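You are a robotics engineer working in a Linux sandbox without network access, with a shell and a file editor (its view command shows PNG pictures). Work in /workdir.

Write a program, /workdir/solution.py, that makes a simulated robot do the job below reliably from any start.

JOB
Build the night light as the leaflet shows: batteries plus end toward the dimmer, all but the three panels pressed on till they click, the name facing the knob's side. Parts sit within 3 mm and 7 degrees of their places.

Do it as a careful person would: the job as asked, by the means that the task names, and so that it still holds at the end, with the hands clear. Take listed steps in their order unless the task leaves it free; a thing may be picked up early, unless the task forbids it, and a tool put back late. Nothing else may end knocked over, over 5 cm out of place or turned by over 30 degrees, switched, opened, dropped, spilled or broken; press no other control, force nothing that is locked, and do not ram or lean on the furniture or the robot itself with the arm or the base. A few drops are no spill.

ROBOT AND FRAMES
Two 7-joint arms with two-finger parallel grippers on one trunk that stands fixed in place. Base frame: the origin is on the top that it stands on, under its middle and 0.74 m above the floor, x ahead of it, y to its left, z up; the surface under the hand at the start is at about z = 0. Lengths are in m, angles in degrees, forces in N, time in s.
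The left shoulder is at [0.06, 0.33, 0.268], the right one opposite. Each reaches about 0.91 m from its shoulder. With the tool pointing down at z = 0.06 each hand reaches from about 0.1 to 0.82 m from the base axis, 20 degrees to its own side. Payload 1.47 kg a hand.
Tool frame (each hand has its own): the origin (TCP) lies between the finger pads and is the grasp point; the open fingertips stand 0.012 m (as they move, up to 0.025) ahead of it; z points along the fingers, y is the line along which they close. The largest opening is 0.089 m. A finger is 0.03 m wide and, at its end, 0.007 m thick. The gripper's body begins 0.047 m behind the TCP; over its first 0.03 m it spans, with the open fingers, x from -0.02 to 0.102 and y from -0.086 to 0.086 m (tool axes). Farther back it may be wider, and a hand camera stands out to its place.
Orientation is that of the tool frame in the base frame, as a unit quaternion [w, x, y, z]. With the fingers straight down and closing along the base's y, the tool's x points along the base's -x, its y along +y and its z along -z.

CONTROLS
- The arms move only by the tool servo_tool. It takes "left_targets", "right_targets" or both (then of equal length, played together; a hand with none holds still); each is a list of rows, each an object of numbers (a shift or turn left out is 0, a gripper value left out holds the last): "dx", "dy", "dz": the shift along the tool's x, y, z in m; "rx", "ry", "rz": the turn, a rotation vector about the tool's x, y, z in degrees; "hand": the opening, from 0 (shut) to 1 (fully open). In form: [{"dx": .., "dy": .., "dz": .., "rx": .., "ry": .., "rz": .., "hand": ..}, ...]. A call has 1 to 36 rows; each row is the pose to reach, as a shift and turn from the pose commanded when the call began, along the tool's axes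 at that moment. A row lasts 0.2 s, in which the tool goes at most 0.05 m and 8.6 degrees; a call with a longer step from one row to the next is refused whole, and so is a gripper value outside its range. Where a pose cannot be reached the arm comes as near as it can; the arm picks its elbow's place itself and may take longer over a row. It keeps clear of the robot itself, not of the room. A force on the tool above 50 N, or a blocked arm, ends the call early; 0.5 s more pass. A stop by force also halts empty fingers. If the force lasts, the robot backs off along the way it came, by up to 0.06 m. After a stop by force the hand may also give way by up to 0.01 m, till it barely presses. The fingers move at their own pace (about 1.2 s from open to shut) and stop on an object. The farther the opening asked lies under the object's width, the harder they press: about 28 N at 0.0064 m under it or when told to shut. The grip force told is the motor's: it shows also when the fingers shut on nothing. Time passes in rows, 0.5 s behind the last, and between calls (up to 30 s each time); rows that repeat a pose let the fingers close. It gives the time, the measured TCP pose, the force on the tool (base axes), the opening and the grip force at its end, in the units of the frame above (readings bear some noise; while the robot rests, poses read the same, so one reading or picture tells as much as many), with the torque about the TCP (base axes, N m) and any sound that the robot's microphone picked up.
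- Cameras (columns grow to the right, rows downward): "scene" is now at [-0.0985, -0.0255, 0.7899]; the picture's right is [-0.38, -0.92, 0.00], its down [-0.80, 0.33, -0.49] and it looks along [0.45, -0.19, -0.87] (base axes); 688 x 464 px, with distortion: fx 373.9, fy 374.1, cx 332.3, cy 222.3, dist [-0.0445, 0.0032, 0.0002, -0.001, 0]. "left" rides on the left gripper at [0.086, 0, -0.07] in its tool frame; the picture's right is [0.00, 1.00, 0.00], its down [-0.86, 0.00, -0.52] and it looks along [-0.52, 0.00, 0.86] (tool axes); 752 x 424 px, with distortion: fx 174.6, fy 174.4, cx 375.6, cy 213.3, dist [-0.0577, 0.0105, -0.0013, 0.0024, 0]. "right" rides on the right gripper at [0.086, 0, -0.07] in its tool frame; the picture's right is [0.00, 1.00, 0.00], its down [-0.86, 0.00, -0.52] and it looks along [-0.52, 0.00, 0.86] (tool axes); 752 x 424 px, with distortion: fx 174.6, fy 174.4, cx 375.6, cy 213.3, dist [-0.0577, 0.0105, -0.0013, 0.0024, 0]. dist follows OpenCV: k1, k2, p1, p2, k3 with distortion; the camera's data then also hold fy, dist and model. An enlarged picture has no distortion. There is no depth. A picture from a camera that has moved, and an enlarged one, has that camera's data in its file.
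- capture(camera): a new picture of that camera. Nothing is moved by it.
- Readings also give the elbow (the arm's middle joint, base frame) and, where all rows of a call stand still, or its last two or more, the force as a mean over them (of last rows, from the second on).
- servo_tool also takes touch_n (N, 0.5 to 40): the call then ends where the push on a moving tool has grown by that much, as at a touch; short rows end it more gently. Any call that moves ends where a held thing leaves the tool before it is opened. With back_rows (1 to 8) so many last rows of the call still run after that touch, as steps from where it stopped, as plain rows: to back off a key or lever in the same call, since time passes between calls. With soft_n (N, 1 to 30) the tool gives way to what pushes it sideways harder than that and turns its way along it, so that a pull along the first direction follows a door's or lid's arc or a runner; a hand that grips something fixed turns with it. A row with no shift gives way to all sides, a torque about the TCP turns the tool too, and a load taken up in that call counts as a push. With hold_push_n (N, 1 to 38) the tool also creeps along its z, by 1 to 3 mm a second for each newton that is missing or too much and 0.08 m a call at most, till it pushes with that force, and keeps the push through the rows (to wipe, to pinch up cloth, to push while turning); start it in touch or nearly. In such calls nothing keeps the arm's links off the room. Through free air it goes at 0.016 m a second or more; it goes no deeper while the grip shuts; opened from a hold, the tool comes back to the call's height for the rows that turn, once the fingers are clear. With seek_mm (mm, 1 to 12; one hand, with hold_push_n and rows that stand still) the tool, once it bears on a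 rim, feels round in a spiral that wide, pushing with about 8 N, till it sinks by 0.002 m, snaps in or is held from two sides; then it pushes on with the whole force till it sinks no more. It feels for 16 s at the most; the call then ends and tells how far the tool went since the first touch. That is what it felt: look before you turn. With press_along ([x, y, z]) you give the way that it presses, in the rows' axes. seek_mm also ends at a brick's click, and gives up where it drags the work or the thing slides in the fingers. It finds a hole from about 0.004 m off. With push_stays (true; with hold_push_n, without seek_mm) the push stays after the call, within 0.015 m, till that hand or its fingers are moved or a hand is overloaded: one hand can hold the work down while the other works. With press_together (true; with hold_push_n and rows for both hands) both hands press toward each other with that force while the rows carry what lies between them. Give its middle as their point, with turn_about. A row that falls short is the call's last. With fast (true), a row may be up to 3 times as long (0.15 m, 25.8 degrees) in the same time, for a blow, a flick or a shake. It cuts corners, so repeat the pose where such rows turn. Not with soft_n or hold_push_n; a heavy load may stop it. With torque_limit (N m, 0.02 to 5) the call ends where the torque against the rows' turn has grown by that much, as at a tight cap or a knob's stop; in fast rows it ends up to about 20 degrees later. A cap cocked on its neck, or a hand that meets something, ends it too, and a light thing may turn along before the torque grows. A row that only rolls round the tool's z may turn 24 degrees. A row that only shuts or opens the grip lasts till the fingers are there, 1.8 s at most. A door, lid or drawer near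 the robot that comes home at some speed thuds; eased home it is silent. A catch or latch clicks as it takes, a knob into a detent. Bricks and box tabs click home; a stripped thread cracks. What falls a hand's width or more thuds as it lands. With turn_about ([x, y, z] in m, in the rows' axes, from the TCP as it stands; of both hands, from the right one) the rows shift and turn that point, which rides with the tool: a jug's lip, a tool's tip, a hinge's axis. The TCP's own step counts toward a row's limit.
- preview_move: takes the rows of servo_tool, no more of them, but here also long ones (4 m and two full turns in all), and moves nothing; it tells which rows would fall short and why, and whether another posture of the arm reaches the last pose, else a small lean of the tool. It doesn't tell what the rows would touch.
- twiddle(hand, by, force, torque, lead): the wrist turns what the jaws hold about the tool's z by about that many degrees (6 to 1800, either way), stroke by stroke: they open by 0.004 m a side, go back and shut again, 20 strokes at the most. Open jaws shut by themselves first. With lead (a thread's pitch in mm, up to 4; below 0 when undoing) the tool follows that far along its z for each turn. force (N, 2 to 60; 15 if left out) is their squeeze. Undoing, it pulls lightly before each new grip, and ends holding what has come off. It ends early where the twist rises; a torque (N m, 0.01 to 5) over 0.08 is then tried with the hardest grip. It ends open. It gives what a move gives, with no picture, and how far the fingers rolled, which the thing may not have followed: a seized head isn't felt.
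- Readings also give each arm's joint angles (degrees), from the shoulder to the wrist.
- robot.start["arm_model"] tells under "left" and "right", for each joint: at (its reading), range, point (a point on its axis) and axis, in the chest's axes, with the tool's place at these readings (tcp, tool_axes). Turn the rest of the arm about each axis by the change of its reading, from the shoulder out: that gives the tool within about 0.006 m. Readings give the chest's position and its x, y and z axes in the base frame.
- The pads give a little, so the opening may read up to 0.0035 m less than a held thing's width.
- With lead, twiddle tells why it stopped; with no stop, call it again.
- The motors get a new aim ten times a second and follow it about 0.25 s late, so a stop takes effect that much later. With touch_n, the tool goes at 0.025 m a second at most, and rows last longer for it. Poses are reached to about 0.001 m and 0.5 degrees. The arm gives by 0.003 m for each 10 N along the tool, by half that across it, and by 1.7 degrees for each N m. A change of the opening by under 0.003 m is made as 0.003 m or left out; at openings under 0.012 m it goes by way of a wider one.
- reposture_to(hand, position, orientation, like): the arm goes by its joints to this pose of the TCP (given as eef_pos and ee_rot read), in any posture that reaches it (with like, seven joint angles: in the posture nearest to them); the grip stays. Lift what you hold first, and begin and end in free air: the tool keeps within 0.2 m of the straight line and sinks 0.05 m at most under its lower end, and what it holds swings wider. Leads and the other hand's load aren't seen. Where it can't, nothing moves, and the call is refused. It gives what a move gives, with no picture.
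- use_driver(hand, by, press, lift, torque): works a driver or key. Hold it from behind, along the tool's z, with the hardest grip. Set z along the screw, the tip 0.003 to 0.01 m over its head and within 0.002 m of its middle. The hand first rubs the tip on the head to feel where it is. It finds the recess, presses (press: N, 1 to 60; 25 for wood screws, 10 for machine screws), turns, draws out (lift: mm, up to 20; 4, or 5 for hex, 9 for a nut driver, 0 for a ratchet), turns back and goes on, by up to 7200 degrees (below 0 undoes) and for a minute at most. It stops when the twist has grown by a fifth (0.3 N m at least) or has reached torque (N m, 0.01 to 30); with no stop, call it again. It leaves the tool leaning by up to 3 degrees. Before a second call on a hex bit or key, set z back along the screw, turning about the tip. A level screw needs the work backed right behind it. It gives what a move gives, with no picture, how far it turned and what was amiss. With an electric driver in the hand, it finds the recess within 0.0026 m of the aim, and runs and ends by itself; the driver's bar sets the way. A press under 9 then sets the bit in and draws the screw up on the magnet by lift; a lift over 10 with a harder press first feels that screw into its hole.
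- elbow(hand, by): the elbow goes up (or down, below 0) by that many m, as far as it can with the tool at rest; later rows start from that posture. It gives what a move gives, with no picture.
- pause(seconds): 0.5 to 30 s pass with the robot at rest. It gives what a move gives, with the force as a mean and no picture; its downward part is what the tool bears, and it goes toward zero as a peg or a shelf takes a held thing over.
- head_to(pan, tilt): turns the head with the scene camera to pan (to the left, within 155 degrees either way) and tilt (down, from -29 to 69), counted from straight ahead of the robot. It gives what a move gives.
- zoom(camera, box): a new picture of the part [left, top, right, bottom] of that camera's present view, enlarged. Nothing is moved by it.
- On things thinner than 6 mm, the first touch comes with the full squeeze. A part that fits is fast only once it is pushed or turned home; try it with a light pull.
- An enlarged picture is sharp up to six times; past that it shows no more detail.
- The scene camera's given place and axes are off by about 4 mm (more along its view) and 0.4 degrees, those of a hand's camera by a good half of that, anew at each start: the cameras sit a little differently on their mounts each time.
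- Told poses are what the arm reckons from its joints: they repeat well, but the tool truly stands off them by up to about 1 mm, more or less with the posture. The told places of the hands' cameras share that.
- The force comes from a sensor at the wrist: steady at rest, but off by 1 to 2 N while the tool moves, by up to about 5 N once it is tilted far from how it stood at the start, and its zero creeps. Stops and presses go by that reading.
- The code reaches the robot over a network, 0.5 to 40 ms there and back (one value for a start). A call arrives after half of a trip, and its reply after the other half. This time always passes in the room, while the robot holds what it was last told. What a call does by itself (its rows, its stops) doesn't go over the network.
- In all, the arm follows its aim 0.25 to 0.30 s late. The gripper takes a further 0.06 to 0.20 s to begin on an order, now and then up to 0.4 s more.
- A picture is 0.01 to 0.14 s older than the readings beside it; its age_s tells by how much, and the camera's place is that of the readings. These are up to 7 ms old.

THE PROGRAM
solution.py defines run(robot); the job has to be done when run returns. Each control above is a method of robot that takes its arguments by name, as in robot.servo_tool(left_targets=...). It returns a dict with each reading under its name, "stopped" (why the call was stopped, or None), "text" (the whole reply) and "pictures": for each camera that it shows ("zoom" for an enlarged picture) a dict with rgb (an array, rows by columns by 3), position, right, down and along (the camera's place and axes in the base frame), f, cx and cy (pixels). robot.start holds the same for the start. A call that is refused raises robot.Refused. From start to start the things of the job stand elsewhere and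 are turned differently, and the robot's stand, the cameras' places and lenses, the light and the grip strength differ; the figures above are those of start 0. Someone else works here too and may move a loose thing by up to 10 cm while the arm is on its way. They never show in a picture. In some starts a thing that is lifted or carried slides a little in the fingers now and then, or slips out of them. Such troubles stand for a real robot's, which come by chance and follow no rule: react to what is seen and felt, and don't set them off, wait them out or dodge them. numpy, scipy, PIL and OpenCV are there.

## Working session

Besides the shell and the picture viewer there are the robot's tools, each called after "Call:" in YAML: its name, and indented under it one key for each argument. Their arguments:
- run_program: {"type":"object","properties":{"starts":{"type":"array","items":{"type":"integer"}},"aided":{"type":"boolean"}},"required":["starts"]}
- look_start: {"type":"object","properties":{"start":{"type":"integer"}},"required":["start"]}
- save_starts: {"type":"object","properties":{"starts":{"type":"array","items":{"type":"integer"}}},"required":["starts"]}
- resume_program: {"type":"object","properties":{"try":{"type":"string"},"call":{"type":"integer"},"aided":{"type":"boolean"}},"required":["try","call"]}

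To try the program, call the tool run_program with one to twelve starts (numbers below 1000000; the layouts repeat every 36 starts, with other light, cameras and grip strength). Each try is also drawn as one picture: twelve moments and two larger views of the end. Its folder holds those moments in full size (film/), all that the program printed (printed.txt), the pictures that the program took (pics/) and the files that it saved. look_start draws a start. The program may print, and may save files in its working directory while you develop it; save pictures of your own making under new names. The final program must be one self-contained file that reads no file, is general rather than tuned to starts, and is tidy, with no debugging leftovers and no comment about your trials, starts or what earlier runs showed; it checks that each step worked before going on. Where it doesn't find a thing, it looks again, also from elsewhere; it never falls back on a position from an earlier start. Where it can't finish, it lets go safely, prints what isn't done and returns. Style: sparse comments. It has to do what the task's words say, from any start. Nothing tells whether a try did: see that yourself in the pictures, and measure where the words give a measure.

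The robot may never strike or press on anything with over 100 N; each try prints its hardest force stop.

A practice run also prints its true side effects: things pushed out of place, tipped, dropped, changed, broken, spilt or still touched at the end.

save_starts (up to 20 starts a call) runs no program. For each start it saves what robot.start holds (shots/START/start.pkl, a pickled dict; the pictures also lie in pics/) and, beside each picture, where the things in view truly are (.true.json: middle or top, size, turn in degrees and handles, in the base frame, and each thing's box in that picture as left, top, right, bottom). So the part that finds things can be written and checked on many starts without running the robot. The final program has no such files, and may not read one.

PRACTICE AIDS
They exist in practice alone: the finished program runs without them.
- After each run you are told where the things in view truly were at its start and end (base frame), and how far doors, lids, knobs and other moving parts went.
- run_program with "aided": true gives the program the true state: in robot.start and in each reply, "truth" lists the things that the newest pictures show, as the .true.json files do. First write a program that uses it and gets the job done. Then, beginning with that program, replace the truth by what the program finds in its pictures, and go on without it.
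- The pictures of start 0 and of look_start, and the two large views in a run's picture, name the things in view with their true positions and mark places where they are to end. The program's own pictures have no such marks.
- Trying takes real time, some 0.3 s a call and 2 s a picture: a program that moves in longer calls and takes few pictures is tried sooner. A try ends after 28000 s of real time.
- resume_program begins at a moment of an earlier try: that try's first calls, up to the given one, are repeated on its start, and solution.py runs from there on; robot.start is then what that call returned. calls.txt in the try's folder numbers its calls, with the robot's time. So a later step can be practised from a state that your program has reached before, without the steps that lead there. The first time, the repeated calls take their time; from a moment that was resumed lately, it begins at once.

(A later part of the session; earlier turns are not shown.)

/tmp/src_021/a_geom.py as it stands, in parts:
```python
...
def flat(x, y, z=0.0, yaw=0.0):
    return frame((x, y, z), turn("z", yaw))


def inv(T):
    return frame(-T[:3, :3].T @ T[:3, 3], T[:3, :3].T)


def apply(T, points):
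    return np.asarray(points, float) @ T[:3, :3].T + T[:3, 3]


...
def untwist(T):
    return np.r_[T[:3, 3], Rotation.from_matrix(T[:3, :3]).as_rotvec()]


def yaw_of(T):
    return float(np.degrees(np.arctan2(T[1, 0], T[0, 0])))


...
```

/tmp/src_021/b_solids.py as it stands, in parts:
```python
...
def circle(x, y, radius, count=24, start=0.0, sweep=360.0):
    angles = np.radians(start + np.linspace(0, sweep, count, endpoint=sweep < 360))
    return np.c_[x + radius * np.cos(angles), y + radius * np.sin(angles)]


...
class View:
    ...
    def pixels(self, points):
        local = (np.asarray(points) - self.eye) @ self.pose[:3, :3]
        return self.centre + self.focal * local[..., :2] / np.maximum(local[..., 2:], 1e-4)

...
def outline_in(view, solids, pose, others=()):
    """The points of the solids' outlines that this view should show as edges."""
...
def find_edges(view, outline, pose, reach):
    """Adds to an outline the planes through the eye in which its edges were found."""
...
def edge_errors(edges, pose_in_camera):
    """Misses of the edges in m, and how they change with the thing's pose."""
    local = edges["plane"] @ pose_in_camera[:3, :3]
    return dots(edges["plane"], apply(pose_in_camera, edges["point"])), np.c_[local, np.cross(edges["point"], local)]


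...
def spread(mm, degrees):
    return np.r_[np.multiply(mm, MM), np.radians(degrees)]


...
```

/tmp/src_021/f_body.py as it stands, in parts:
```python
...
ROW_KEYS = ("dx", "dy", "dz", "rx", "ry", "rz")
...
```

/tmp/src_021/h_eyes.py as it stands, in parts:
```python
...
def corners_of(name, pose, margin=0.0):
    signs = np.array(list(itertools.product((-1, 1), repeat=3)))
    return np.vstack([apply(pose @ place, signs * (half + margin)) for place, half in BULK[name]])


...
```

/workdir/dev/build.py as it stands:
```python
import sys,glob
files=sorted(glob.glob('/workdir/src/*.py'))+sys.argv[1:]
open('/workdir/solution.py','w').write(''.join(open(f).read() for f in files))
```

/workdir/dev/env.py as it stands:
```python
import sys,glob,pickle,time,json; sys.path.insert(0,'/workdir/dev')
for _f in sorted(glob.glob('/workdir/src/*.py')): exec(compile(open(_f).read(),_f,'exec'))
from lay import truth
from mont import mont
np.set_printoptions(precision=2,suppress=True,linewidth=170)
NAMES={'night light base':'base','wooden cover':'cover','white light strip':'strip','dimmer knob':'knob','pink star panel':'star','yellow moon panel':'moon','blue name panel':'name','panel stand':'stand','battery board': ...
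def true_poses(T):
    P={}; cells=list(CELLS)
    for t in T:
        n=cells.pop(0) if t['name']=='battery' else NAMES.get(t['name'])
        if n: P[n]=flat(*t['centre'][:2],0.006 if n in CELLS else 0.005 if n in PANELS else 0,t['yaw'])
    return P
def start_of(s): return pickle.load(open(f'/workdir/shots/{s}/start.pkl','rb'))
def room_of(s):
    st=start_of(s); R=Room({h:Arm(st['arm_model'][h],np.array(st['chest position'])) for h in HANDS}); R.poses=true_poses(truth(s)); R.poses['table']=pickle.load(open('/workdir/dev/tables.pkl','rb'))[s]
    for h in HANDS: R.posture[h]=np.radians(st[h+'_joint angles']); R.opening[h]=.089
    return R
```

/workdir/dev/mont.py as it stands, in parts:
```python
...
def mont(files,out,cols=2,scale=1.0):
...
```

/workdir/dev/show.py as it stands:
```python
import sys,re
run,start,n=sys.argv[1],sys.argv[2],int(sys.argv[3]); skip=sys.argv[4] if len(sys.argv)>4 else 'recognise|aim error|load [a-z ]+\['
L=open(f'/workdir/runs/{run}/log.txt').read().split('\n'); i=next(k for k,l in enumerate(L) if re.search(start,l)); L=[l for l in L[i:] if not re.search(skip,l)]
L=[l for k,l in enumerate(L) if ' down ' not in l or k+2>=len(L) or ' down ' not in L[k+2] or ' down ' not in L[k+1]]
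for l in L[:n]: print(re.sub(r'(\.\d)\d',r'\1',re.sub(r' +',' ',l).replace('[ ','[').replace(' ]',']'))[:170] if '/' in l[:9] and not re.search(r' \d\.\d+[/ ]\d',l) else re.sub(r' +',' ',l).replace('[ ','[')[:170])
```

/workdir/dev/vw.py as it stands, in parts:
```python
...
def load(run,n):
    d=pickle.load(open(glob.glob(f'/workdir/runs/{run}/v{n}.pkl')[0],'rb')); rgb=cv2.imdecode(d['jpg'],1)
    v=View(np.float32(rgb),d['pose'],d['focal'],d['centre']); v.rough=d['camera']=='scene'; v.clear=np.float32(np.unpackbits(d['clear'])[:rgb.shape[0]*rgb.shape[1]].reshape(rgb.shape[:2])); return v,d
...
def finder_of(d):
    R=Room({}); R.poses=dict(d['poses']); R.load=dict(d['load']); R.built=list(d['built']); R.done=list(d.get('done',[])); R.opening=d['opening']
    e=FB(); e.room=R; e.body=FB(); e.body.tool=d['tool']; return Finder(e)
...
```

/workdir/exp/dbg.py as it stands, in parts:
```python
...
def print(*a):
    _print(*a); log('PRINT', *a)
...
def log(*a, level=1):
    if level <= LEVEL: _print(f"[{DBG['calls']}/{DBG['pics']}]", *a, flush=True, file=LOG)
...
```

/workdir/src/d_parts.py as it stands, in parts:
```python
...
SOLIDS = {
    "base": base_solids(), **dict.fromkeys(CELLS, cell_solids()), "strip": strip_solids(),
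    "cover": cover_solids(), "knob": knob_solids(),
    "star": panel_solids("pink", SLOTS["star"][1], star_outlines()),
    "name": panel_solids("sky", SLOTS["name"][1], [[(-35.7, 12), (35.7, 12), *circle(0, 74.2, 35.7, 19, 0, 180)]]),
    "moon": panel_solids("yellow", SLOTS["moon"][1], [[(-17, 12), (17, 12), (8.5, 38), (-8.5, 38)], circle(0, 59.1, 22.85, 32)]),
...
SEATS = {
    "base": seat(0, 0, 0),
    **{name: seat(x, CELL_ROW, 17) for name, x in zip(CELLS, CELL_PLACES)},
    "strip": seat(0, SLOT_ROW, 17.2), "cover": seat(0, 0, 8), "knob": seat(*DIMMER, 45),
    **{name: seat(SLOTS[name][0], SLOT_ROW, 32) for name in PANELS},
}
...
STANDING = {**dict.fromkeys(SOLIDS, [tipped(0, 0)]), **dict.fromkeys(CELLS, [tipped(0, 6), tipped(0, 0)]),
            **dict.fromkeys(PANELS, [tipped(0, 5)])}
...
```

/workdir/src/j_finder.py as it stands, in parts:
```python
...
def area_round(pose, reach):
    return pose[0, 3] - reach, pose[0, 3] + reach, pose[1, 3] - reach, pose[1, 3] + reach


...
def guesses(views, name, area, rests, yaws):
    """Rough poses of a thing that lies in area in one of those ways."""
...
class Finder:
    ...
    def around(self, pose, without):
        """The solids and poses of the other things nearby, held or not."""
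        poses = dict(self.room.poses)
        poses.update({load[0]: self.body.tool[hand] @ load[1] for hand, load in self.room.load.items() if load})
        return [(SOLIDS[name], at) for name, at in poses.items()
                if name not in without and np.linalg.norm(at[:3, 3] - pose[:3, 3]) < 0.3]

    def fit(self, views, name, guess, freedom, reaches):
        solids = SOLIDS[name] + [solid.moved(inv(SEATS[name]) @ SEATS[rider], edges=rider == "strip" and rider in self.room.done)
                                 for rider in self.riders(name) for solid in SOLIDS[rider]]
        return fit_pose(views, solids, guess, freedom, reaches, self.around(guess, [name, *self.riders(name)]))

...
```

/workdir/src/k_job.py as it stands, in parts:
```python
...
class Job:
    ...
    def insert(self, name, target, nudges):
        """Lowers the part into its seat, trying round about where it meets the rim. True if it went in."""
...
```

```bash
cd /workdir && cat > dev/brief.py <<'EOF'
import sys,re,glob
for R in sorted(glob.glob(f'/workdir/runs/{sys.argv[1]}*')):
    out=[]; 
    for l in open(R+'/log.txt'):
        m=re.match(r'\[(\d+)/(\d+)\] +(.*)',l)
        if not m: continue
        c,p,t=m.groups(); t=t.replace(' battery','').replace('the ','')
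        if t.startswith('plan'):
            w=t.replace('[',' ').replace(']',' ').split(); out.append(f"|{w[1]}:{w[2][0]}{float(w[3]):.0f}"+(f"t{w[-1]}" if w[-1]!='0' else ''))
        elif t.startswith('rests'): out.append(t.split()[2])
        elif t.startswith('DROP'): out.append(f"\n  DROP@{p} z{t.replace('[',' ').replace(']',' ').split()[4]}")
        elif t.startswith('PRINT'): out.append(f"<{p}:"+re.sub(r'Trouble: |stopped( in row \d+)? \(\w+ hand\): |; commanded.*|\.$','',t[6:])[:48]+'>') if 'Trouble: left tool' not in t else 0
        elif t.startswith('HEARD') and 'snap' not in t and 'click' not in t: out.append(t[6:])
        elif t.startswith(('posture','REFUSED')): out.append(t[:8])
        elif t.startswith(('shove','drag')): out.append(t[:40])
    print('==',R.split('/')[-1],' '.join(out))
EOF
python3 dev/brief.py 022
```

```text
== 022_start12 |cover:r6t15 <14:right hand met something> <17:right hand met something> -1.2 |cover:r5t15 thud <27:held thing left tool> |cover:r5t15 <39:right hand met something> -1.3 |cover:r5 <52:base is not seen well from near> <55:base is not seen well from near> -1.6 |cover:r4t15 <68:base is not seen well from near> -2.0 |cover:r4 1.4 0.0 |knob:r9t30 <84:knob is not seen well from near> |knob:r10t30 <86:knob lies differently> |knob:r10t30 
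  DROP@89 z0.2 thud <96:no hand can take knob> <96:no hand can take knob> <103:no hand can take knob> <110:no hand can take knob> <117:no hand can take knob> |star:l13t15 <119:star is not where it was> |star:r8t55 <127:star lies differently> |star:r2t30 
  DROP@129 z0.2 thud |star:r8t55 <137:star lies differently> |star:r10t55 <145:star lies differently> <152:no hand can take star> <152:no hand can take star> |star:r9t55 <160:star lies differently> |star:r10t55 <169:star lies differently> |moon:l15t15 
  DROP@171 z0.19 thud |moon:r2t70 thud <181:held thing left tool> |moon:r16t45 <190:moon is not where it was> |moon:r16t45 <199:moon is not where it was> |moon:l15t55 <209:left hand fell short> |moon:r15t55 1.3 0.1 |name:r12 
  DROP@218 z0.23 |name:r12 5.4 -0.2 <232:Not done: knob, star>
== 022_start15 |cover:l17 10.4 10.2 10.4 1.2 0.1 |knob:l17 
  DROP@21 z0.1 <28:no hand can take knob> <28:no hand can take knob> <35:no hand can take knob> <42:no hand can take knob> <49:no hand can take knob> |star:r19 
  DROP@51 z0.13 |star:r9t45 <60:star is not where it was> |star:r2t45 <69:star is not where it was> |star:r14t55 <78:star is not where it was> |star:r16t45 <92:star lies differently> |star:r1t70 <94:star is not where it was> |star:r15t45 <109:star lies differently> |star:r16t45 <124:star lies differently> |star:r15t45 <139:star lies differently> |star:r14t45 <154:star lies differently> |moon:r19 
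  DROP@156 z0.13 |moon:r6t70 <164:moon lies differently> |moon:r1t55 <166:moon lies differently> |moon:r9t70 <174:moon lies differently> |moon:r6t70 <182:moon lies differently> |moon:r3t70 <191:moon is not where it was> <198:no hand can take moon> <198:no hand can take moon> <205:no hand can take moon> <212:no hand can take moon> <219:no hand can take moon> |name:r19 
  DROP@221 z0.14 19.4 11.8 12.2 12.0 11.1 12.5 11.2 11.3 12.3 12.6 10.8 12.7 <224:name has not gone in> 13.3 11.8 11.9 6.1 <229:Not done: knob, star, moon>
== 022_start16 |cover:l14 -0.2 -0.3 |knob:r16 
  DROP@19 z0.18 thud |knob:l16 0.6 0.4 -0.5 |star:l19 
  DROP@35 z0.17 |star:r19 0.3 -0.2 |moon:r20 
  DROP@51 z0.16 <58:no hand can take moon> <58:no hand can take moon> <65:no hand can take moon> <72:no hand can take moon> <79:no hand can take moon> |name:r16 
  DROP@82 z0.26 thud |name:r-2t90 REFUSED  <92:reposture_to was refused: it found no way there;> REFUSED  <93:reposture_to was refused: it found no way there;> REFUSED  <93:reposture_to was refused: it found no way there;> REFUSED  <93:reposture_to was refused: it found no way there;> 1.1 |name:r10t35 -0.7 -0.1 <108:Not done: moon>
== 022_start17 |cover:r11t15 0.6 0.3 |knob:r16 
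  DROP@18 z0.11 thud |knob:l16 0.1 5.9 0.5 -0.5 |star:l19 
  DROP@34 z0.13 |star:l19 0.2 -0.1 |moon:r19 
  DROP@50 z0.16 |moon:r19 -0.1 0.1 |name:r17 
  DROP@67 z0.29 thud <81:name is not found> |name:r16 <97:name is not where it was> <111:name is not found> |name:l14 <120:name lies differently> <120:no hand can take name> <120:no hand can take name> |name:l14 <129:name lies differently> |name:l14 <138:name lies differently> |name:r12 <149:name lies differently> <162:name is not found> |name:r13 <171:name is not where it was> <183:name is not found> <194:name is not found> <194:Not done: name>
```

```bash
cd /workdir && python3 dev/show.py 022_start12 'plan cover' 42 'aim error|load [a-z ]+\[' 2>/dev/null | cut -c1-150; python3 dev/show.py 022_start15 'plan cover' 16 2>/dev/null| cut -c1-150
```

```text
[18/9] plan cover right 6.0 [-5.5 0. 38.6] 15
[24/10] recognise cover 9 ['0.9/334/z0/t0']
[24/10] spot cover [301.7 -143.5 0. ] -168.7 err [1.4 0.2 0. ] 0.3 tilt 0
[28/11] measure cover 0.91 666 [-0.07 -0.12 -1.16 -0.22 -0.29 -0. ]
[28/11] measure cover 0.91 666 [-0. -0. -1.15 -0.22 -0.29 -0. ]
[28/11] near cover [301.7 -143.4 0. ] -168.7 err [1.3 0.1 0. ] 0.3 tilt 0
[32/11] grip 0.08
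[36/12] load cover 0.67/90 [0.83 -0.24 1.58 -0.01 -0.31 -0.32]
[44/13] recognise base 4 ['0.9/95/z0/t0']
[44/13] spot base [123.1 -173.5 0.] -88.2 err [1.5 -0.9] -0.2 tilt 0
[44/13] measure base 0.94 94 [-0.01 0.06 -0.02 0.01 -0.03 0.01]
[47/14] load cover 0.97/140 [-0.17 0.11 -0.33 -0.12 0.13 0.11]
[47/14] measure base 0.82 64 [-0.12 0.81 -0.09 0.01 -0.05 0.1 ]
[47/14] close base [124. -173.4 0.] -88.1 err [1.4 -0.1] -0.1 tilt 0
[49/14] STOPPED servo_tool stopped in row 1 (right hand): the force on the tool changed by as much as {'right': array([0.1, -0.1, 0.1])}
[49/14] PRINT Trouble: the right hand met something.
[53/15] load cover 0.85/99 [-0.75 0.15 -0.1 -0.15 3.5 -0.12]
[61/16] recognise base 1 ['0.8/48/z0/t0']
[61/16] spot base [123.6 -173.7 0.] -88.2 err [1.7 -0.5] -0.2 tilt 0
[61/16] measure base 0.86 48 [-0.01 0.14 -0.01 -0. -0.07 0.01]
[64/17] load cover 0.98/146 [-0.12 -0.18 -0.07 0.03 -0.38 0.05]
[64/17] measure base 0.82 62 [0.17 -0.45 -0.04 0. -0.02 0.1 ]
[64/17] close base [123.3 -173.9 0.] -88.1 err [1.9 -0.8] -0.1 tilt 0
[66/17] STOPPED servo_tool stopped in row 1 (right hand): the force on the tool changed by as much as {'right': array([0.1, -0.1, 0.1])}
[66/17] PRINT Trouble: the right hand met something.
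[81/24] recognise base 4 ['0.9/313/z0/t0']
[81/24] stock base [126. -168.8 0.] -87.8 err [-3.1 2.2] 0.2 tilt 0
[82/25] load cover 0.88/107 [-1.14 -0.01 0.01 -0.08 4.21 0.06]
[93/25] down [0.5 0.1 -0.3] [-0.2 -0.1 0.1] 0
[94/25] down [0.6 0.3 -1.2] [1.4 0.9 6.1] 0
[94/25] rests at -1.2 6.1
[98/25] plan cover right 5.0 [-5.5 0. 38.6] 15
[103/26] recognise cover 9 ['0.9/321/z0/t0']
[103/26] spot cover [317.7 -140.8 0.] -0.1 err [-0.3 -0.8 0.] -0.1 tilt 0
[107/27] measure cover 0.92 627 [0.02 0.26 -1.37 0.16 0.07 0.02]
[107/27] measure cover 0.92 626 [0. 0.01 -1.36 0.18 0.07 0. ]
[107/27] near cover [317.7 -140.5 0.] -0.1 err [-0.3 -0.5 0.] -0.1 tilt 0
[111/27] grip 0.08
[113/27] HEARD thud
[113/27] STOPPED servo_tool stopped in row 5 (right hand): the held thing left the tool; the commanded {'right': array([0.3, -0.1, 0.1])}
[113/27] PRINT Trouble: stopped in row 5 (right hand): the held thing left the tool; the commanded pose is now the measured one.
[128/34] recognise cover 25 ['0.9/422/z5/t0', '0.8/411/z0/t0', '0.8/410/z4/t0', '0.5/258/z12/t2', '0.5/257/z11/t1']
[47/13] plan cover left 17.2 [30. 0. 39.3] 0
[54/14] spot cover [206.4 -266. 0. ] -49.2 err [0.3 0.3 0. ] -0.2 tilt 0
[58/15] measure cover 0.93 614 [-0.03 -0.24 -0.94 -0.04 0.02 -0.01]
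[58/15] measure cover 0.93 614 [-0. -0. -0.94 -0.04 0.02 -0. ]
[58/15] near cover [206.2 -266.1 0. ] -49.3 err [0.2 0.1 0. ] -0.3 tilt 0
[62/15] grip 0.079
[66/16] load cover 0.93/69 [0.22 -0.21 0.08 0.18 -0.49 0.05]
[71/17] spot base [329. -105. 0.] 178.5 err [-0. 0.] -0.5 tilt 0
[71/17] measure base 0.95 156 [0.01 -0.04 0.02 -0.04 0.04 -0.01]
[74/18] load cover 0.97/74 [2.87 0.1 0.21 -0.08 -0.27 0.16]
[74/18] measure base 0.95 194 [0.29 -0.26 0.02 -0.03 0.06 -0.07]
[74/18] close base [328.7 -104.7 0.] 178.4 err [0.3 -0.3] -0.6 tilt 0
[79/18] down [0.1 -0.2 10.4] [-0.8 0.5 3.] 0
[80/18] down [0.1 -0.2 10.4] [0.2 -0.1 6.4] 0
[80/18] rests at 10.4 6.4
[86/18] down [0. -0.7 10.3] [-0.6 1.5 4.4] 0
```

View /workdir/runs/022_start15/film.png

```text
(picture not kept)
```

```bash
cd /workdir && grep -E "STOPPED" runs/022_start12/log.txt | head -4 | cut -c1-220; cd dev; python3 vw.py 022_start12 3 0.55 13 14 17 51 52 55
```

```text
[49/14] STOPPED servo_tool stopped in row 1 (right hand): the force on the tool changed by as much as  {'right': array([ 0.12, -0.17,  0.1 ])}
[66/17] STOPPED servo_tool stopped in row 1 (right hand): the force on the tool changed by as much as  {'right': array([ 0.12, -0.17,  0.1 ])}
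[113/27] STOPPED servo_tool stopped in row 5 (right hand): the held thing left the tool; the commanded  {'right': array([ 0.31, -0.14,  0.18])}
[157/39] STOPPED servo_tool stopped in row 1 (right hand): the force on the tool changed by as much as  {'right': array([ 0.12, -0.17,  0.1 ])}
```

View /workdir/pics/m.png

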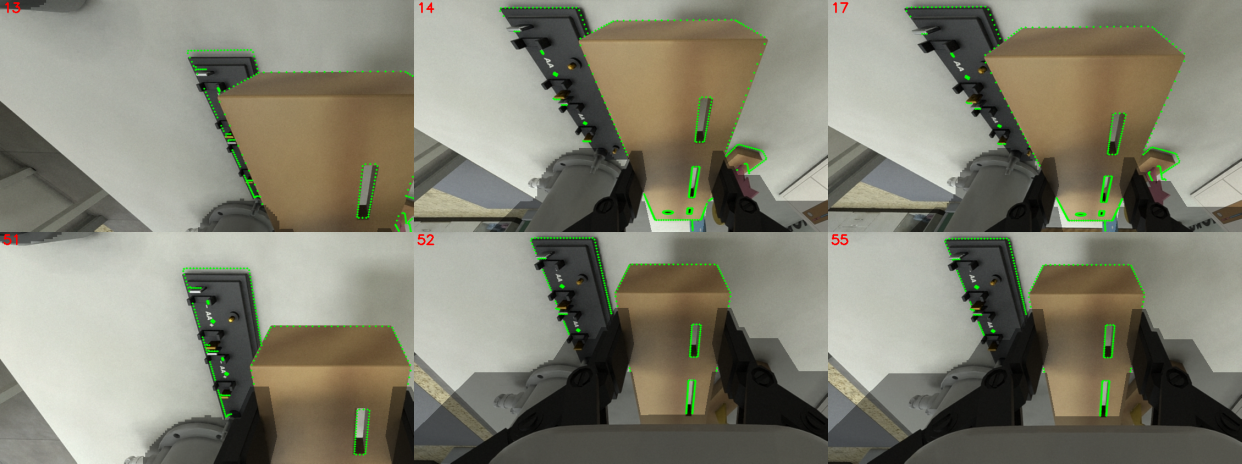

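```bash
cd /workdir && sed -n 42,53p runs/022_start12/calls.txt | tr '\n' ';'; cd dev; python3 - <<'EOF'
from vw import *
for n in (13,14):
    v,d=load('022_start12',n); print(d['tool']['right'][:3].round(3), np.degrees(d['posture']['right']).round(), np.degrees(d['posture']['left']).round()); print(d['tool']['right']@d['load']['right'][1][:,3])
EOF
```

```text
42 60.7 s servo_tool;43 61.7 s pause;44 61.7 s zoom;45 65.1 s servo_tool;46 66.1 s pause;47 66.2 s zoom;48 71.0 s servo_tool;49 72.1 s servo_tool;50 74.1 s pause;51 75.3 s servo_tool;52 76.3 s pause;53 76.3 s zoom;[[-0.03  1.    0.01  0.23]
 [ 0.97  0.03 -0.24 -0.16]
 [-0.24 -0.   -0.97  0.17]] [ 61. -34.  -8. 156. -14.  70. -31.] [ 24.  10.  -6.  40.   2. 130.  -1.]
[ 0.23 -0.17  0.13  1.  ]
[[-0.03  1.    0.01  0.23]
 [ 0.97  0.03 -0.24 -0.17]
 [-0.25  0.01 -0.97  0.1 ]] [ 60. -28.  -9. 163. -16.  56. -29.] [ 24.  10.  -6.  40.   2. 130.  -1.]
[ 0.23 -0.17  0.06  1.  ]
```

```bash
cd /workdir && grep -E "load cover \[|measure base" runs/022_start12/log.txt | sed -n '1,8p;22,36p' | sed -E 's/ +/ /g' | cut -c1-130; cd dev; python3 - <<'EOF'
from vw import *
R=room_of(12); a=R.arms['right']; print(a.shoulder)
v,d=load('022_start12',14); C=corners_of('cover',d['poses']['base']@SEATS['cover']); print(np.linalg.norm(C[:,:2]-a.shoulder[:2],axis=1).min())
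for s in range(36):
    R=room_of(s); C=corners_of('cover',R.poses['base']); P=np.vstack([np.linspace(C[i],C[j],30) for i,j in ((0,2),(2,6),(6,4),(4,0))])
    g=[np.linalg.norm(P[:,:2]-c,axis=1).min() for c in (R.arms['left'].shoulder[:2],R.arms['right'].shoulder[:2],(-.015,0))]
    if min(g)<.12: print(s,np.round(g,3))
EOF
python3 -c "
import cv2
a=cv2.imread('/workdir/runs/022_start12/film.png'); print(a.shape)"; ls /workdir/runs/022_start12/film/ | head -20
```

```text
[36/12] load cover [ 301.7 -142.7 134.6] -168.6 err [ 1.1 -0.6 -1.4] 0.4 tilt 0
[44/13] measure base 0.94 94 [-0.01 0.06 -0.02 0.01 -0.03 0.01]
[47/14] load cover [ 228.5 -170.2 64.7] -88.0 err [ 1.2 -0.6 -1.3] -0.0 tilt 1
[47/14] measure base 0.82 64 [-0.12 0.81 -0.09 0.01 -0.05 0.1 ]
[53/15] load cover [ 123.9 -171.7 136.3] -88.2 err [ 0.8 -0.1 -0.8] -0.2 tilt 3
[61/16] measure base 0.86 48 [-0.01 0.14 -0.01 -0. -0.07 0.01]
[64/17] load cover [ 227.6 -171.5 64.5] -88.2 err [ 1.4 -0.3 -1.5] -0.2 tilt 0
[64/17] measure base 0.82 62 [ 0.17 -0.45 -0.04 0. -0.02 0.1 ]
[225/55] measure base 0.66 77 [ 0.09 -0.69 -0.01 0.01 -0.04 0.03]
[242/63] load cover [250.2 -58.1 539.3] -125.2 err [ 1.3 -0.1 -1.7] -0.2 tilt 0
[276/66] load cover [ 320. -140.1 134.3] 0.1 err [ 1.8 -0.1 -1.7] 0.1 tilt 0
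[282/67] measure base 0.72 109 [ 0.15 -0.16 0.04 -0.03 -0.03 0.03]
[285/68] load cover [ 227.9 -168. 61. ] -88.3 err [ 3. -1.1 -2. ] -0.3 tilt 4
[285/68] measure base 0.58 53 [-1.59 2.54 -0.02 -0.01 -0.02 0.03]
[301/76] load cover [256.3 -49.9 519.3] -124.6 err [ 1.7 -0.4 -1.9] 0.4 tilt 21
[335/79] load cover [ 319.5 -140.4 134.6] -0.1 err [ 2.9 -0.3 -1.4] -0.1 tilt 0
[340/80] measure base 0.94 151 [ 0.03 -0.11 0.06 -0.1 -0.01 -0. ]
[343/81] load cover [ 228.1 -167.9 64.1] -88.1 err [ 2.9 0.1 -0.9] -0.1 tilt 1
[343/81] measure base 0.77 145 [-0.04 0.38 0.02 -0.13 0.03 -0.02]
[ 0.06 -0.33  0.27]
0.06879051765297704
10 [0.51 0.1  0.27]
12 [0.41 0.07 0.13]
(1000, 1280, 3)
00_0s.png
01_51s.png
02_124s.png
03_189s.png
04_358s.png
05_544s.png
06_704s.png
07_801s.png
08_975s.png
09_1106s.png
10_1330s.png
11_1404s.png
```

```bash
cd /workdir && python3 -c "
import cv2,numpy as np,sys
sys.path.insert(0,'dev')
from vw import *
ims=[]
for n in (3,4,7):
    v,d=load('022_start12',n); ims.append(np.uint8(v.rgb)[:,:,::-1]); print(n,d['camera'],v.pixels([(.06,-.33,0),(.124,-.27,0)]).round())
for n in (14,):
    v,d=load('022_start12',n); ims.append(cv2.resize(np.uint8(v.rgb)[200:420,130:520,::-1],(688,388),interpolation=cv2.INTER_CUBIC))
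mont(ims,'pics/m.png',2,0.9)
"
```

```text
3 scene [[479. 300.]
 [449. 272.]]
4 scene [[119. 265.]
 [ 39. 193.]]
7 scene [[195. 720.]
 [ 97. 632.]]
```

View /workdir/pics/m.png

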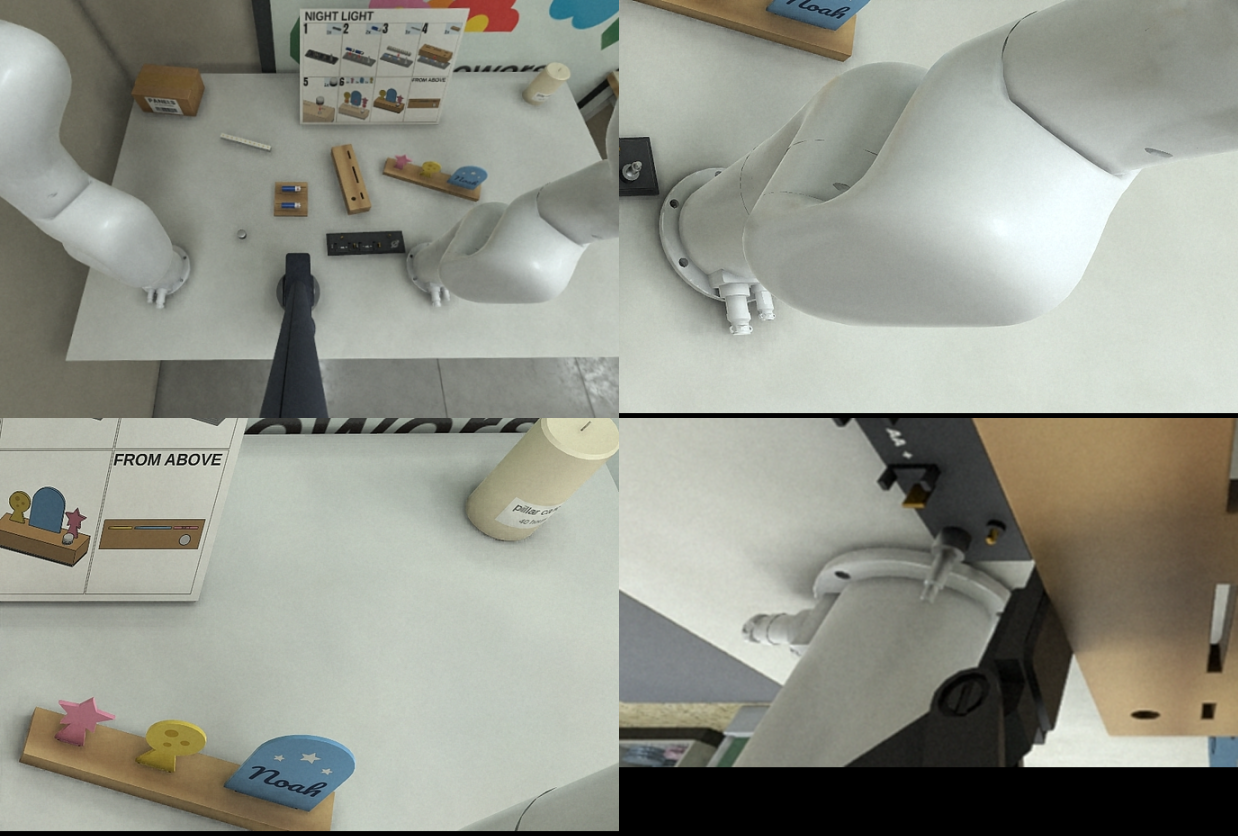

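```bash
cd /workdir && cat > exp/probe.py <<'EOF'


def run(robot):
    def show(r):
        print(np.round(r['right_eef_pos'], 4), np.round(r['right_ft_force'], 1), np.round(r['right_moment'], 2), np.round(r['right_joint angles']), r.get('stopped'))
    r = robot.pause(seconds=0.5); show(r)
    w, *xyz = r['right_ee_rot']; R = Rotation.from_quat([*xyz, w]).as_matrix()
    for i in range(9):
        d = np.array([0, 0, -0.002]) @ R
        r = robot.servo_tool(right_targets=[dict(zip(ROW_KEYS, map(float, d)))]); show(r)
        if np.linalg.norm(r['right_ft_force']) > 14: break
    robot.head_to(pan=-40, tilt=66); robot.capture(camera='scene'); robot.capture(camera='right')
EOF
python3 dev/build.py exp/probe.py
```

```text
(no output)
```

Call:
resume_program:
  try: "022_start12"
  call: 48

```text
start 12: the program ran to its end; ended at 80 s after 13 calls; force stops 0; side effects: nl cover is still touched; picture: runs/023_start12/film.png
truly, at the start (base frame, m): night light base middle [0.124, -0.172, 0.026], turned -88.0 degrees; yellow moon panel middle [0.311, -0.351, 0.046], turned -109.0 degrees; blue name panel middle [0.28, -0.441, 0.06], turned -109.0 degrees; pink star panel middle [0.336, -0.281, 0.046], turned -109.0 degrees; battery middle [0.226, 0.019, 0.013], turned -91.0 degrees; battery middle [0.276, 0.018, 0.013], turned -91.0 degrees; white light strip middle [0.431, 0.153, 0.007], turned 72.0 degrees; wooden cover middle [0.303, -0.143, 0.018], turned -169.0 degrees; dimmer knob middle [0.148, 0.145, 0.009], turned 163.0 degrees; leaflet middle [0.591, -0.218, 0.133], turned -90.0 degrees; panel stand middle [0.305, -0.37, 0.009], turned -109.0 degrees; battery board middle [0.25, 0.018, 0.005], turned -91.0 degrees
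truly, at the end (base frame, m): night light base middle [0.124, -0.172, 0.026], turned -88.0 degrees; yellow moon panel middle [0.311, -0.351, 0.046], turned -109.0 degrees; blue name panel middle [0.28, -0.441, 0.06], turned -109.0 degrees; pink star panel middle [0.336, -0.281, 0.046], turned -109.0 degrees; battery middle [0.226, 0.019, 0.013], turned -91.0 degrees; battery middle [0.276, 0.018, 0.013], turned -91.0 degrees; white light strip middle [0.431, 0.153, 0.007], turned 72.0 degrees; wooden cover middle [0.125, -0.171, 0.066], turned -88.0 degrees; dimmer knob middle [0.148, 0.145, 0.009], turned 163.0 degrees; battery board middle [0.25, 0.018, 0.005], turned -91.0 degrees; panel stand middle [0.305, -0.37, 0.009], turned -109.0 degrees
[ 0.1248 -0.1676  0.1038] [ 0.7  1.6 -0.7] [ 0.01 -0.01  0.04] [ 72. -41.   1. 171.  -4.  64. -16.] None
[ 0.1248 -0.1677  0.1027] [ 0.3  1.1 -0.2] [-0.03  0.01  0.02] [ 72. -40.   1. 171.  -4.  63. -16.] None
[ 0.1246 -0.1675  0.1002] [ 0.1  1.  -0.2] [-0.04 -0.02  0.02] [ 72. -40.   1. 171.  -4.  63. -16.] None
[ 0.1246 -0.1673  0.0977] [ 0.2  1.  -0.3] [-0.05  0.    0.02] [ 72. -39.   1. 172.  -4.  62. -16.] None
[ 0.1246 -0.1672  0.0962] [ 0.3  0.9 -0.5] [-0.04  0.    0.02] [ 72. -39.   1. 172.  -4.  62. -16.] None
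[ 0.1247 -0.1675  0.0939] [0.4 2.1 0. ] [-0.03  0.02 -0.01] [ 72. -39.   1. 172.  -4.  61. -16.] None
[ 0.1243 -0.1673  0.0929] [0.5 2.9 0.7] [-0.07  0.    0.01] [ 72. -38.   1. 172.  -4.  61. -16.] None
[ 0.1244 -0.1673  0.0908] [0.2 3.2 1.2] [-0.13  0.01 -0.01] [ 72. -38.   1. 172.  -4.  60. -16.] None
[ 0.1245 -0.1676  0.0885] [0.6 1.9 0.1] [-0.1   0.05  0.  ] [ 72. -38.   1. 172.  -4.  59. -16.] None
[ 0.1245 -0.1674  0.0865] [ 0.4  1.1 -0.1] [-0.03  0.02  0.01] [ 72. -37.   1. 173.  -4.  59. -16.] None
```

```bash
cd /workdir && python3 dev/show.py 022_start12 'plan knob' 14 'xxx' 2>/dev/null | cut -c1-150; python3 dev/show.py 022_start12 'plan star' 16 'xxx' 2>/dev/null | cut -c1-150; cd dev;  python3 vw.py 022_start12 3 0.55 83 84 86 118 119 127
```

```text
[376/82] plan knob right 9.3 [-12.5 0. 32.2] 30
[386/83] recognise knob 2 ['1.0/36/z0/t0', '1.0/34/z0/t0']
[386/83] spot knob [149.1 143.8 0.] 3.4 err [1. -1.2 -0.5] -159.6 tilt 0
[390/84] measure knob 0.49 35 [0.01 0.01 0. -0.01 0.03 0. ]
[390/84] PRINT Trouble: the knob is not seen well from near.
[392/84] plan knob right 9.9 [-12.5 0. 32.2] 30
[398/85] recognise knob 1 []
[399/86] recognise knob 2 ['1.0/34/z0/t0']
[399/86] spot knob [64.4 195.2 0.] -1.5 err [0.4 -0.8 -0.5] -169.5 tilt 0
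[399/86] PRINT Trouble: the knob lies differently.
[400/86] plan knob right 10.5 [10.8 -6.2 32.2] 30
[409/87] recognise knob 2 ['1.0/36/z0/t0', '1.0/35/z0/t0']
[409/87] spot knob [62.1 196.2 0.] -1.5 err [-1.9 0.1 -0.5] -169.5 tilt 0
[413/88] measure knob 0.89 65 [-0. 0.08 0.02 -0.04 -0.06 -0. ]
[482/117] plan star left 12.7 [-6.3 0. 74.8] 15
[490/118] recognise star 4 []
[491/119] recognise star 4 []
[491/119] PRINT Trouble: the star is not where it was.
[507/126] recognise star 13 ['0.6/87/z61/t106', '0.5/69/z34/t106']
[507/126] stock star [306.7 -256.1 60.6] -118.0 err [-5.8 1.7 3.] -9.0 tilt 0
[507/126] plan star right 8.2 [0. -25.6 46.0] 55
[513/127] recognise star 14 ['0.8/69/z5/t0']
[513/127] spot star [335.1 -279.8 5. ] 71.3 err [0.8 1.2 0. ] -179.7 tilt 0
[513/127] PRINT Trouble: the star lies differently.
[514/127] plan star right 2.2 [-12.3 0. 72.3] 30
[519/128] recognise star 14 ['0.7/42/z5/t0', '0.6/41/z5/t0']
[519/128] spot star [336.2 -280.2 5.] 70.4 err [0.8 0. 0.] 179.4 tilt 0
[523/129] measure star 0.9 194 [0.14 -0.52 -0.55 -0.47 -0.19 0.18]
[523/129] measure star 0.88 177 [-0.04 0.22 -0.51 -0.27 -0.14 -0.14]
[523/129] near star [336.6 -280.2 5.] 70.5 err [0.9 -0.3 -0.] 179.5 tilt 0
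```

View /workdir/pics/m.png

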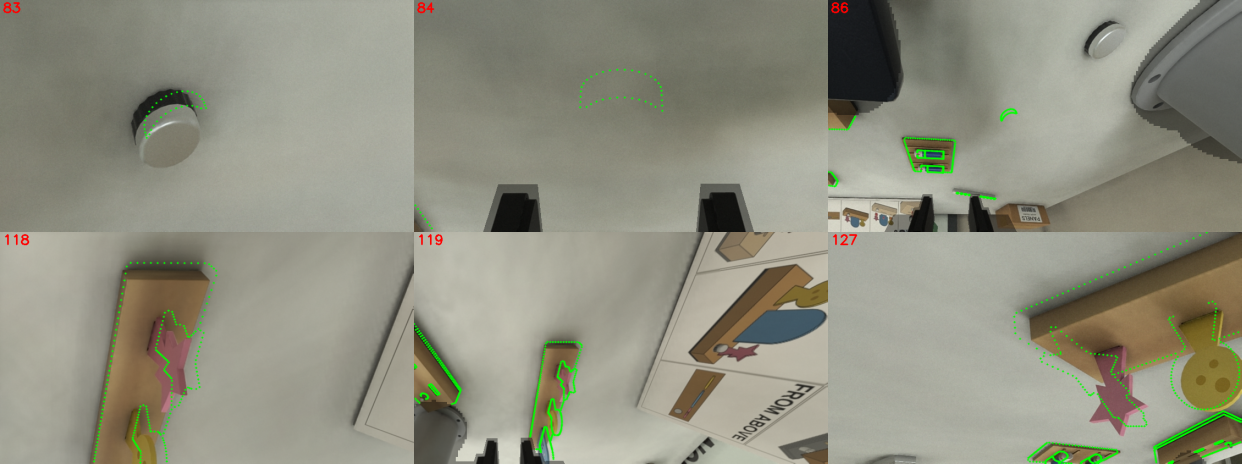

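```bash
cd /workdir/dev; python3 - <<'EOF'
from vw import *
v,d=load('022_start12',118); F=finder_of(d); last=d['poses']['star']; print(d['tool']['left'][:3].round(2), last[:3,3], yaw_of(last), apply(inv(last),v.eye))
G=guesses([v],'star',area_round(last,.025),STANDING['star'],yaw_of(last)+np.arange(-8,9,4))
T=[t for t in d['truth'] if 'star' in t['name']][0]; print(T['centre'],T['yaw']); TP=flat(*T['centre'][:2],.005,T['yaw']+180)
ims=[]
for g in [*G,last,TP]:
    for h in (.05,1.25):
        f=F.fit([v],'star',g,spread((6,6,h),(.1,.1,8)),(8,5,3,1.5,1)); print(h,untwist(inv(TP)@g)*[1e3,1e3,1e3,57,57,57],round(f.score,2),f.count,untwist(inv(TP)@f.pose)*[1e3,1e3,1e3,57,57,57])
o=outline_in(v,SOLIDS['star'],f.pose,F.around(f.pose,['star'])); e=find_edges(v,o,f.pose,.001); err=edge_errors(e,inv(v.pose)@f.pose)[0]
im=cv2.resize(np.uint8(v.rgb)[:,:,::-1],None,fx=3,fy=3,interpolation=cv2.INTER_CUBIC)
for p,s,r in zip(v.pixels(apply(f.pose,o['point'])),e['seen'],err): cv2.circle(im,tuple(np.int32(p*3+1)),2,(0,255,0) if s and abs(r)<.00045 else (0,255,255) if s else (255,0,0),-1)
cv2.imwrite('/workdir/pics/m.png',im[380:1050,650:1250])
EOF
```

```text
[[ 0.31  0.95 -0.08  0.26]
 [ 0.91 -0.32 -0.24 -0.24]
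 [-0.26  0.   -0.97  0.2 ]] [ 0.34 -0.28  0.01] -108.91255885519436 [-0.11 -0.09  0.24]
[0.336, -0.281, 0.046] -109.0
0.05 [  2.26  -0.63   0.     0.     0.   171.2 ] 0.61 46 [  0.96   0.13  -0.    -0.02   0.04 178.75]
1.25 [  2.26  -0.63   0.     0.     0.   171.2 ] 0.61 46 [  0.57  -0.18  -0.66  -0.03   0.04 178.59]
0.05 [-18.54  -7.79   0.     0.     0.   171.2 ] 0.14 12 [ -9.17  -3.69  -0.     0.     0.   173.11]
1.25 [-18.54  -7.79   0.     0.     0.   171.2 ] 0.14 12 [ -9.4   -3.85  -0.28   0.     0.   173.1 ]
0.05 [ 21.76  10.32   0.     0.     0.   171.2 ] 0.14 11 [  13.4     7.54    0.     -0.      0.01 -167.97]
1.25 [ 21.76  10.32   0.     0.     0.   171.2 ] 0.14 11 [  13.55    7.65    0.25   -0.      0.01 -167.93]
0.05 [   4.84   -5.03    0.     -0.     -0.   -178.98] 0.61 46 [  0.97   0.13  -0.    -0.02   0.03 178.77]
1.25 [   4.84   -5.03    0.     -0.     -0.   -178.98] 0.61 46 [  0.58  -0.17  -0.66  -0.03   0.04 178.61]
0.05 [0. 0. 0. 0. 0. 0.] 0.61 46 [ 0.96  0.13 -0.   -0.02 -0.01 -0.31]
1.25 [0. 0. 0. 0. 0. 0.] 0.61 46 [ 0.56 -0.18 -0.68 -0.02 -0.02 -0.47]
```

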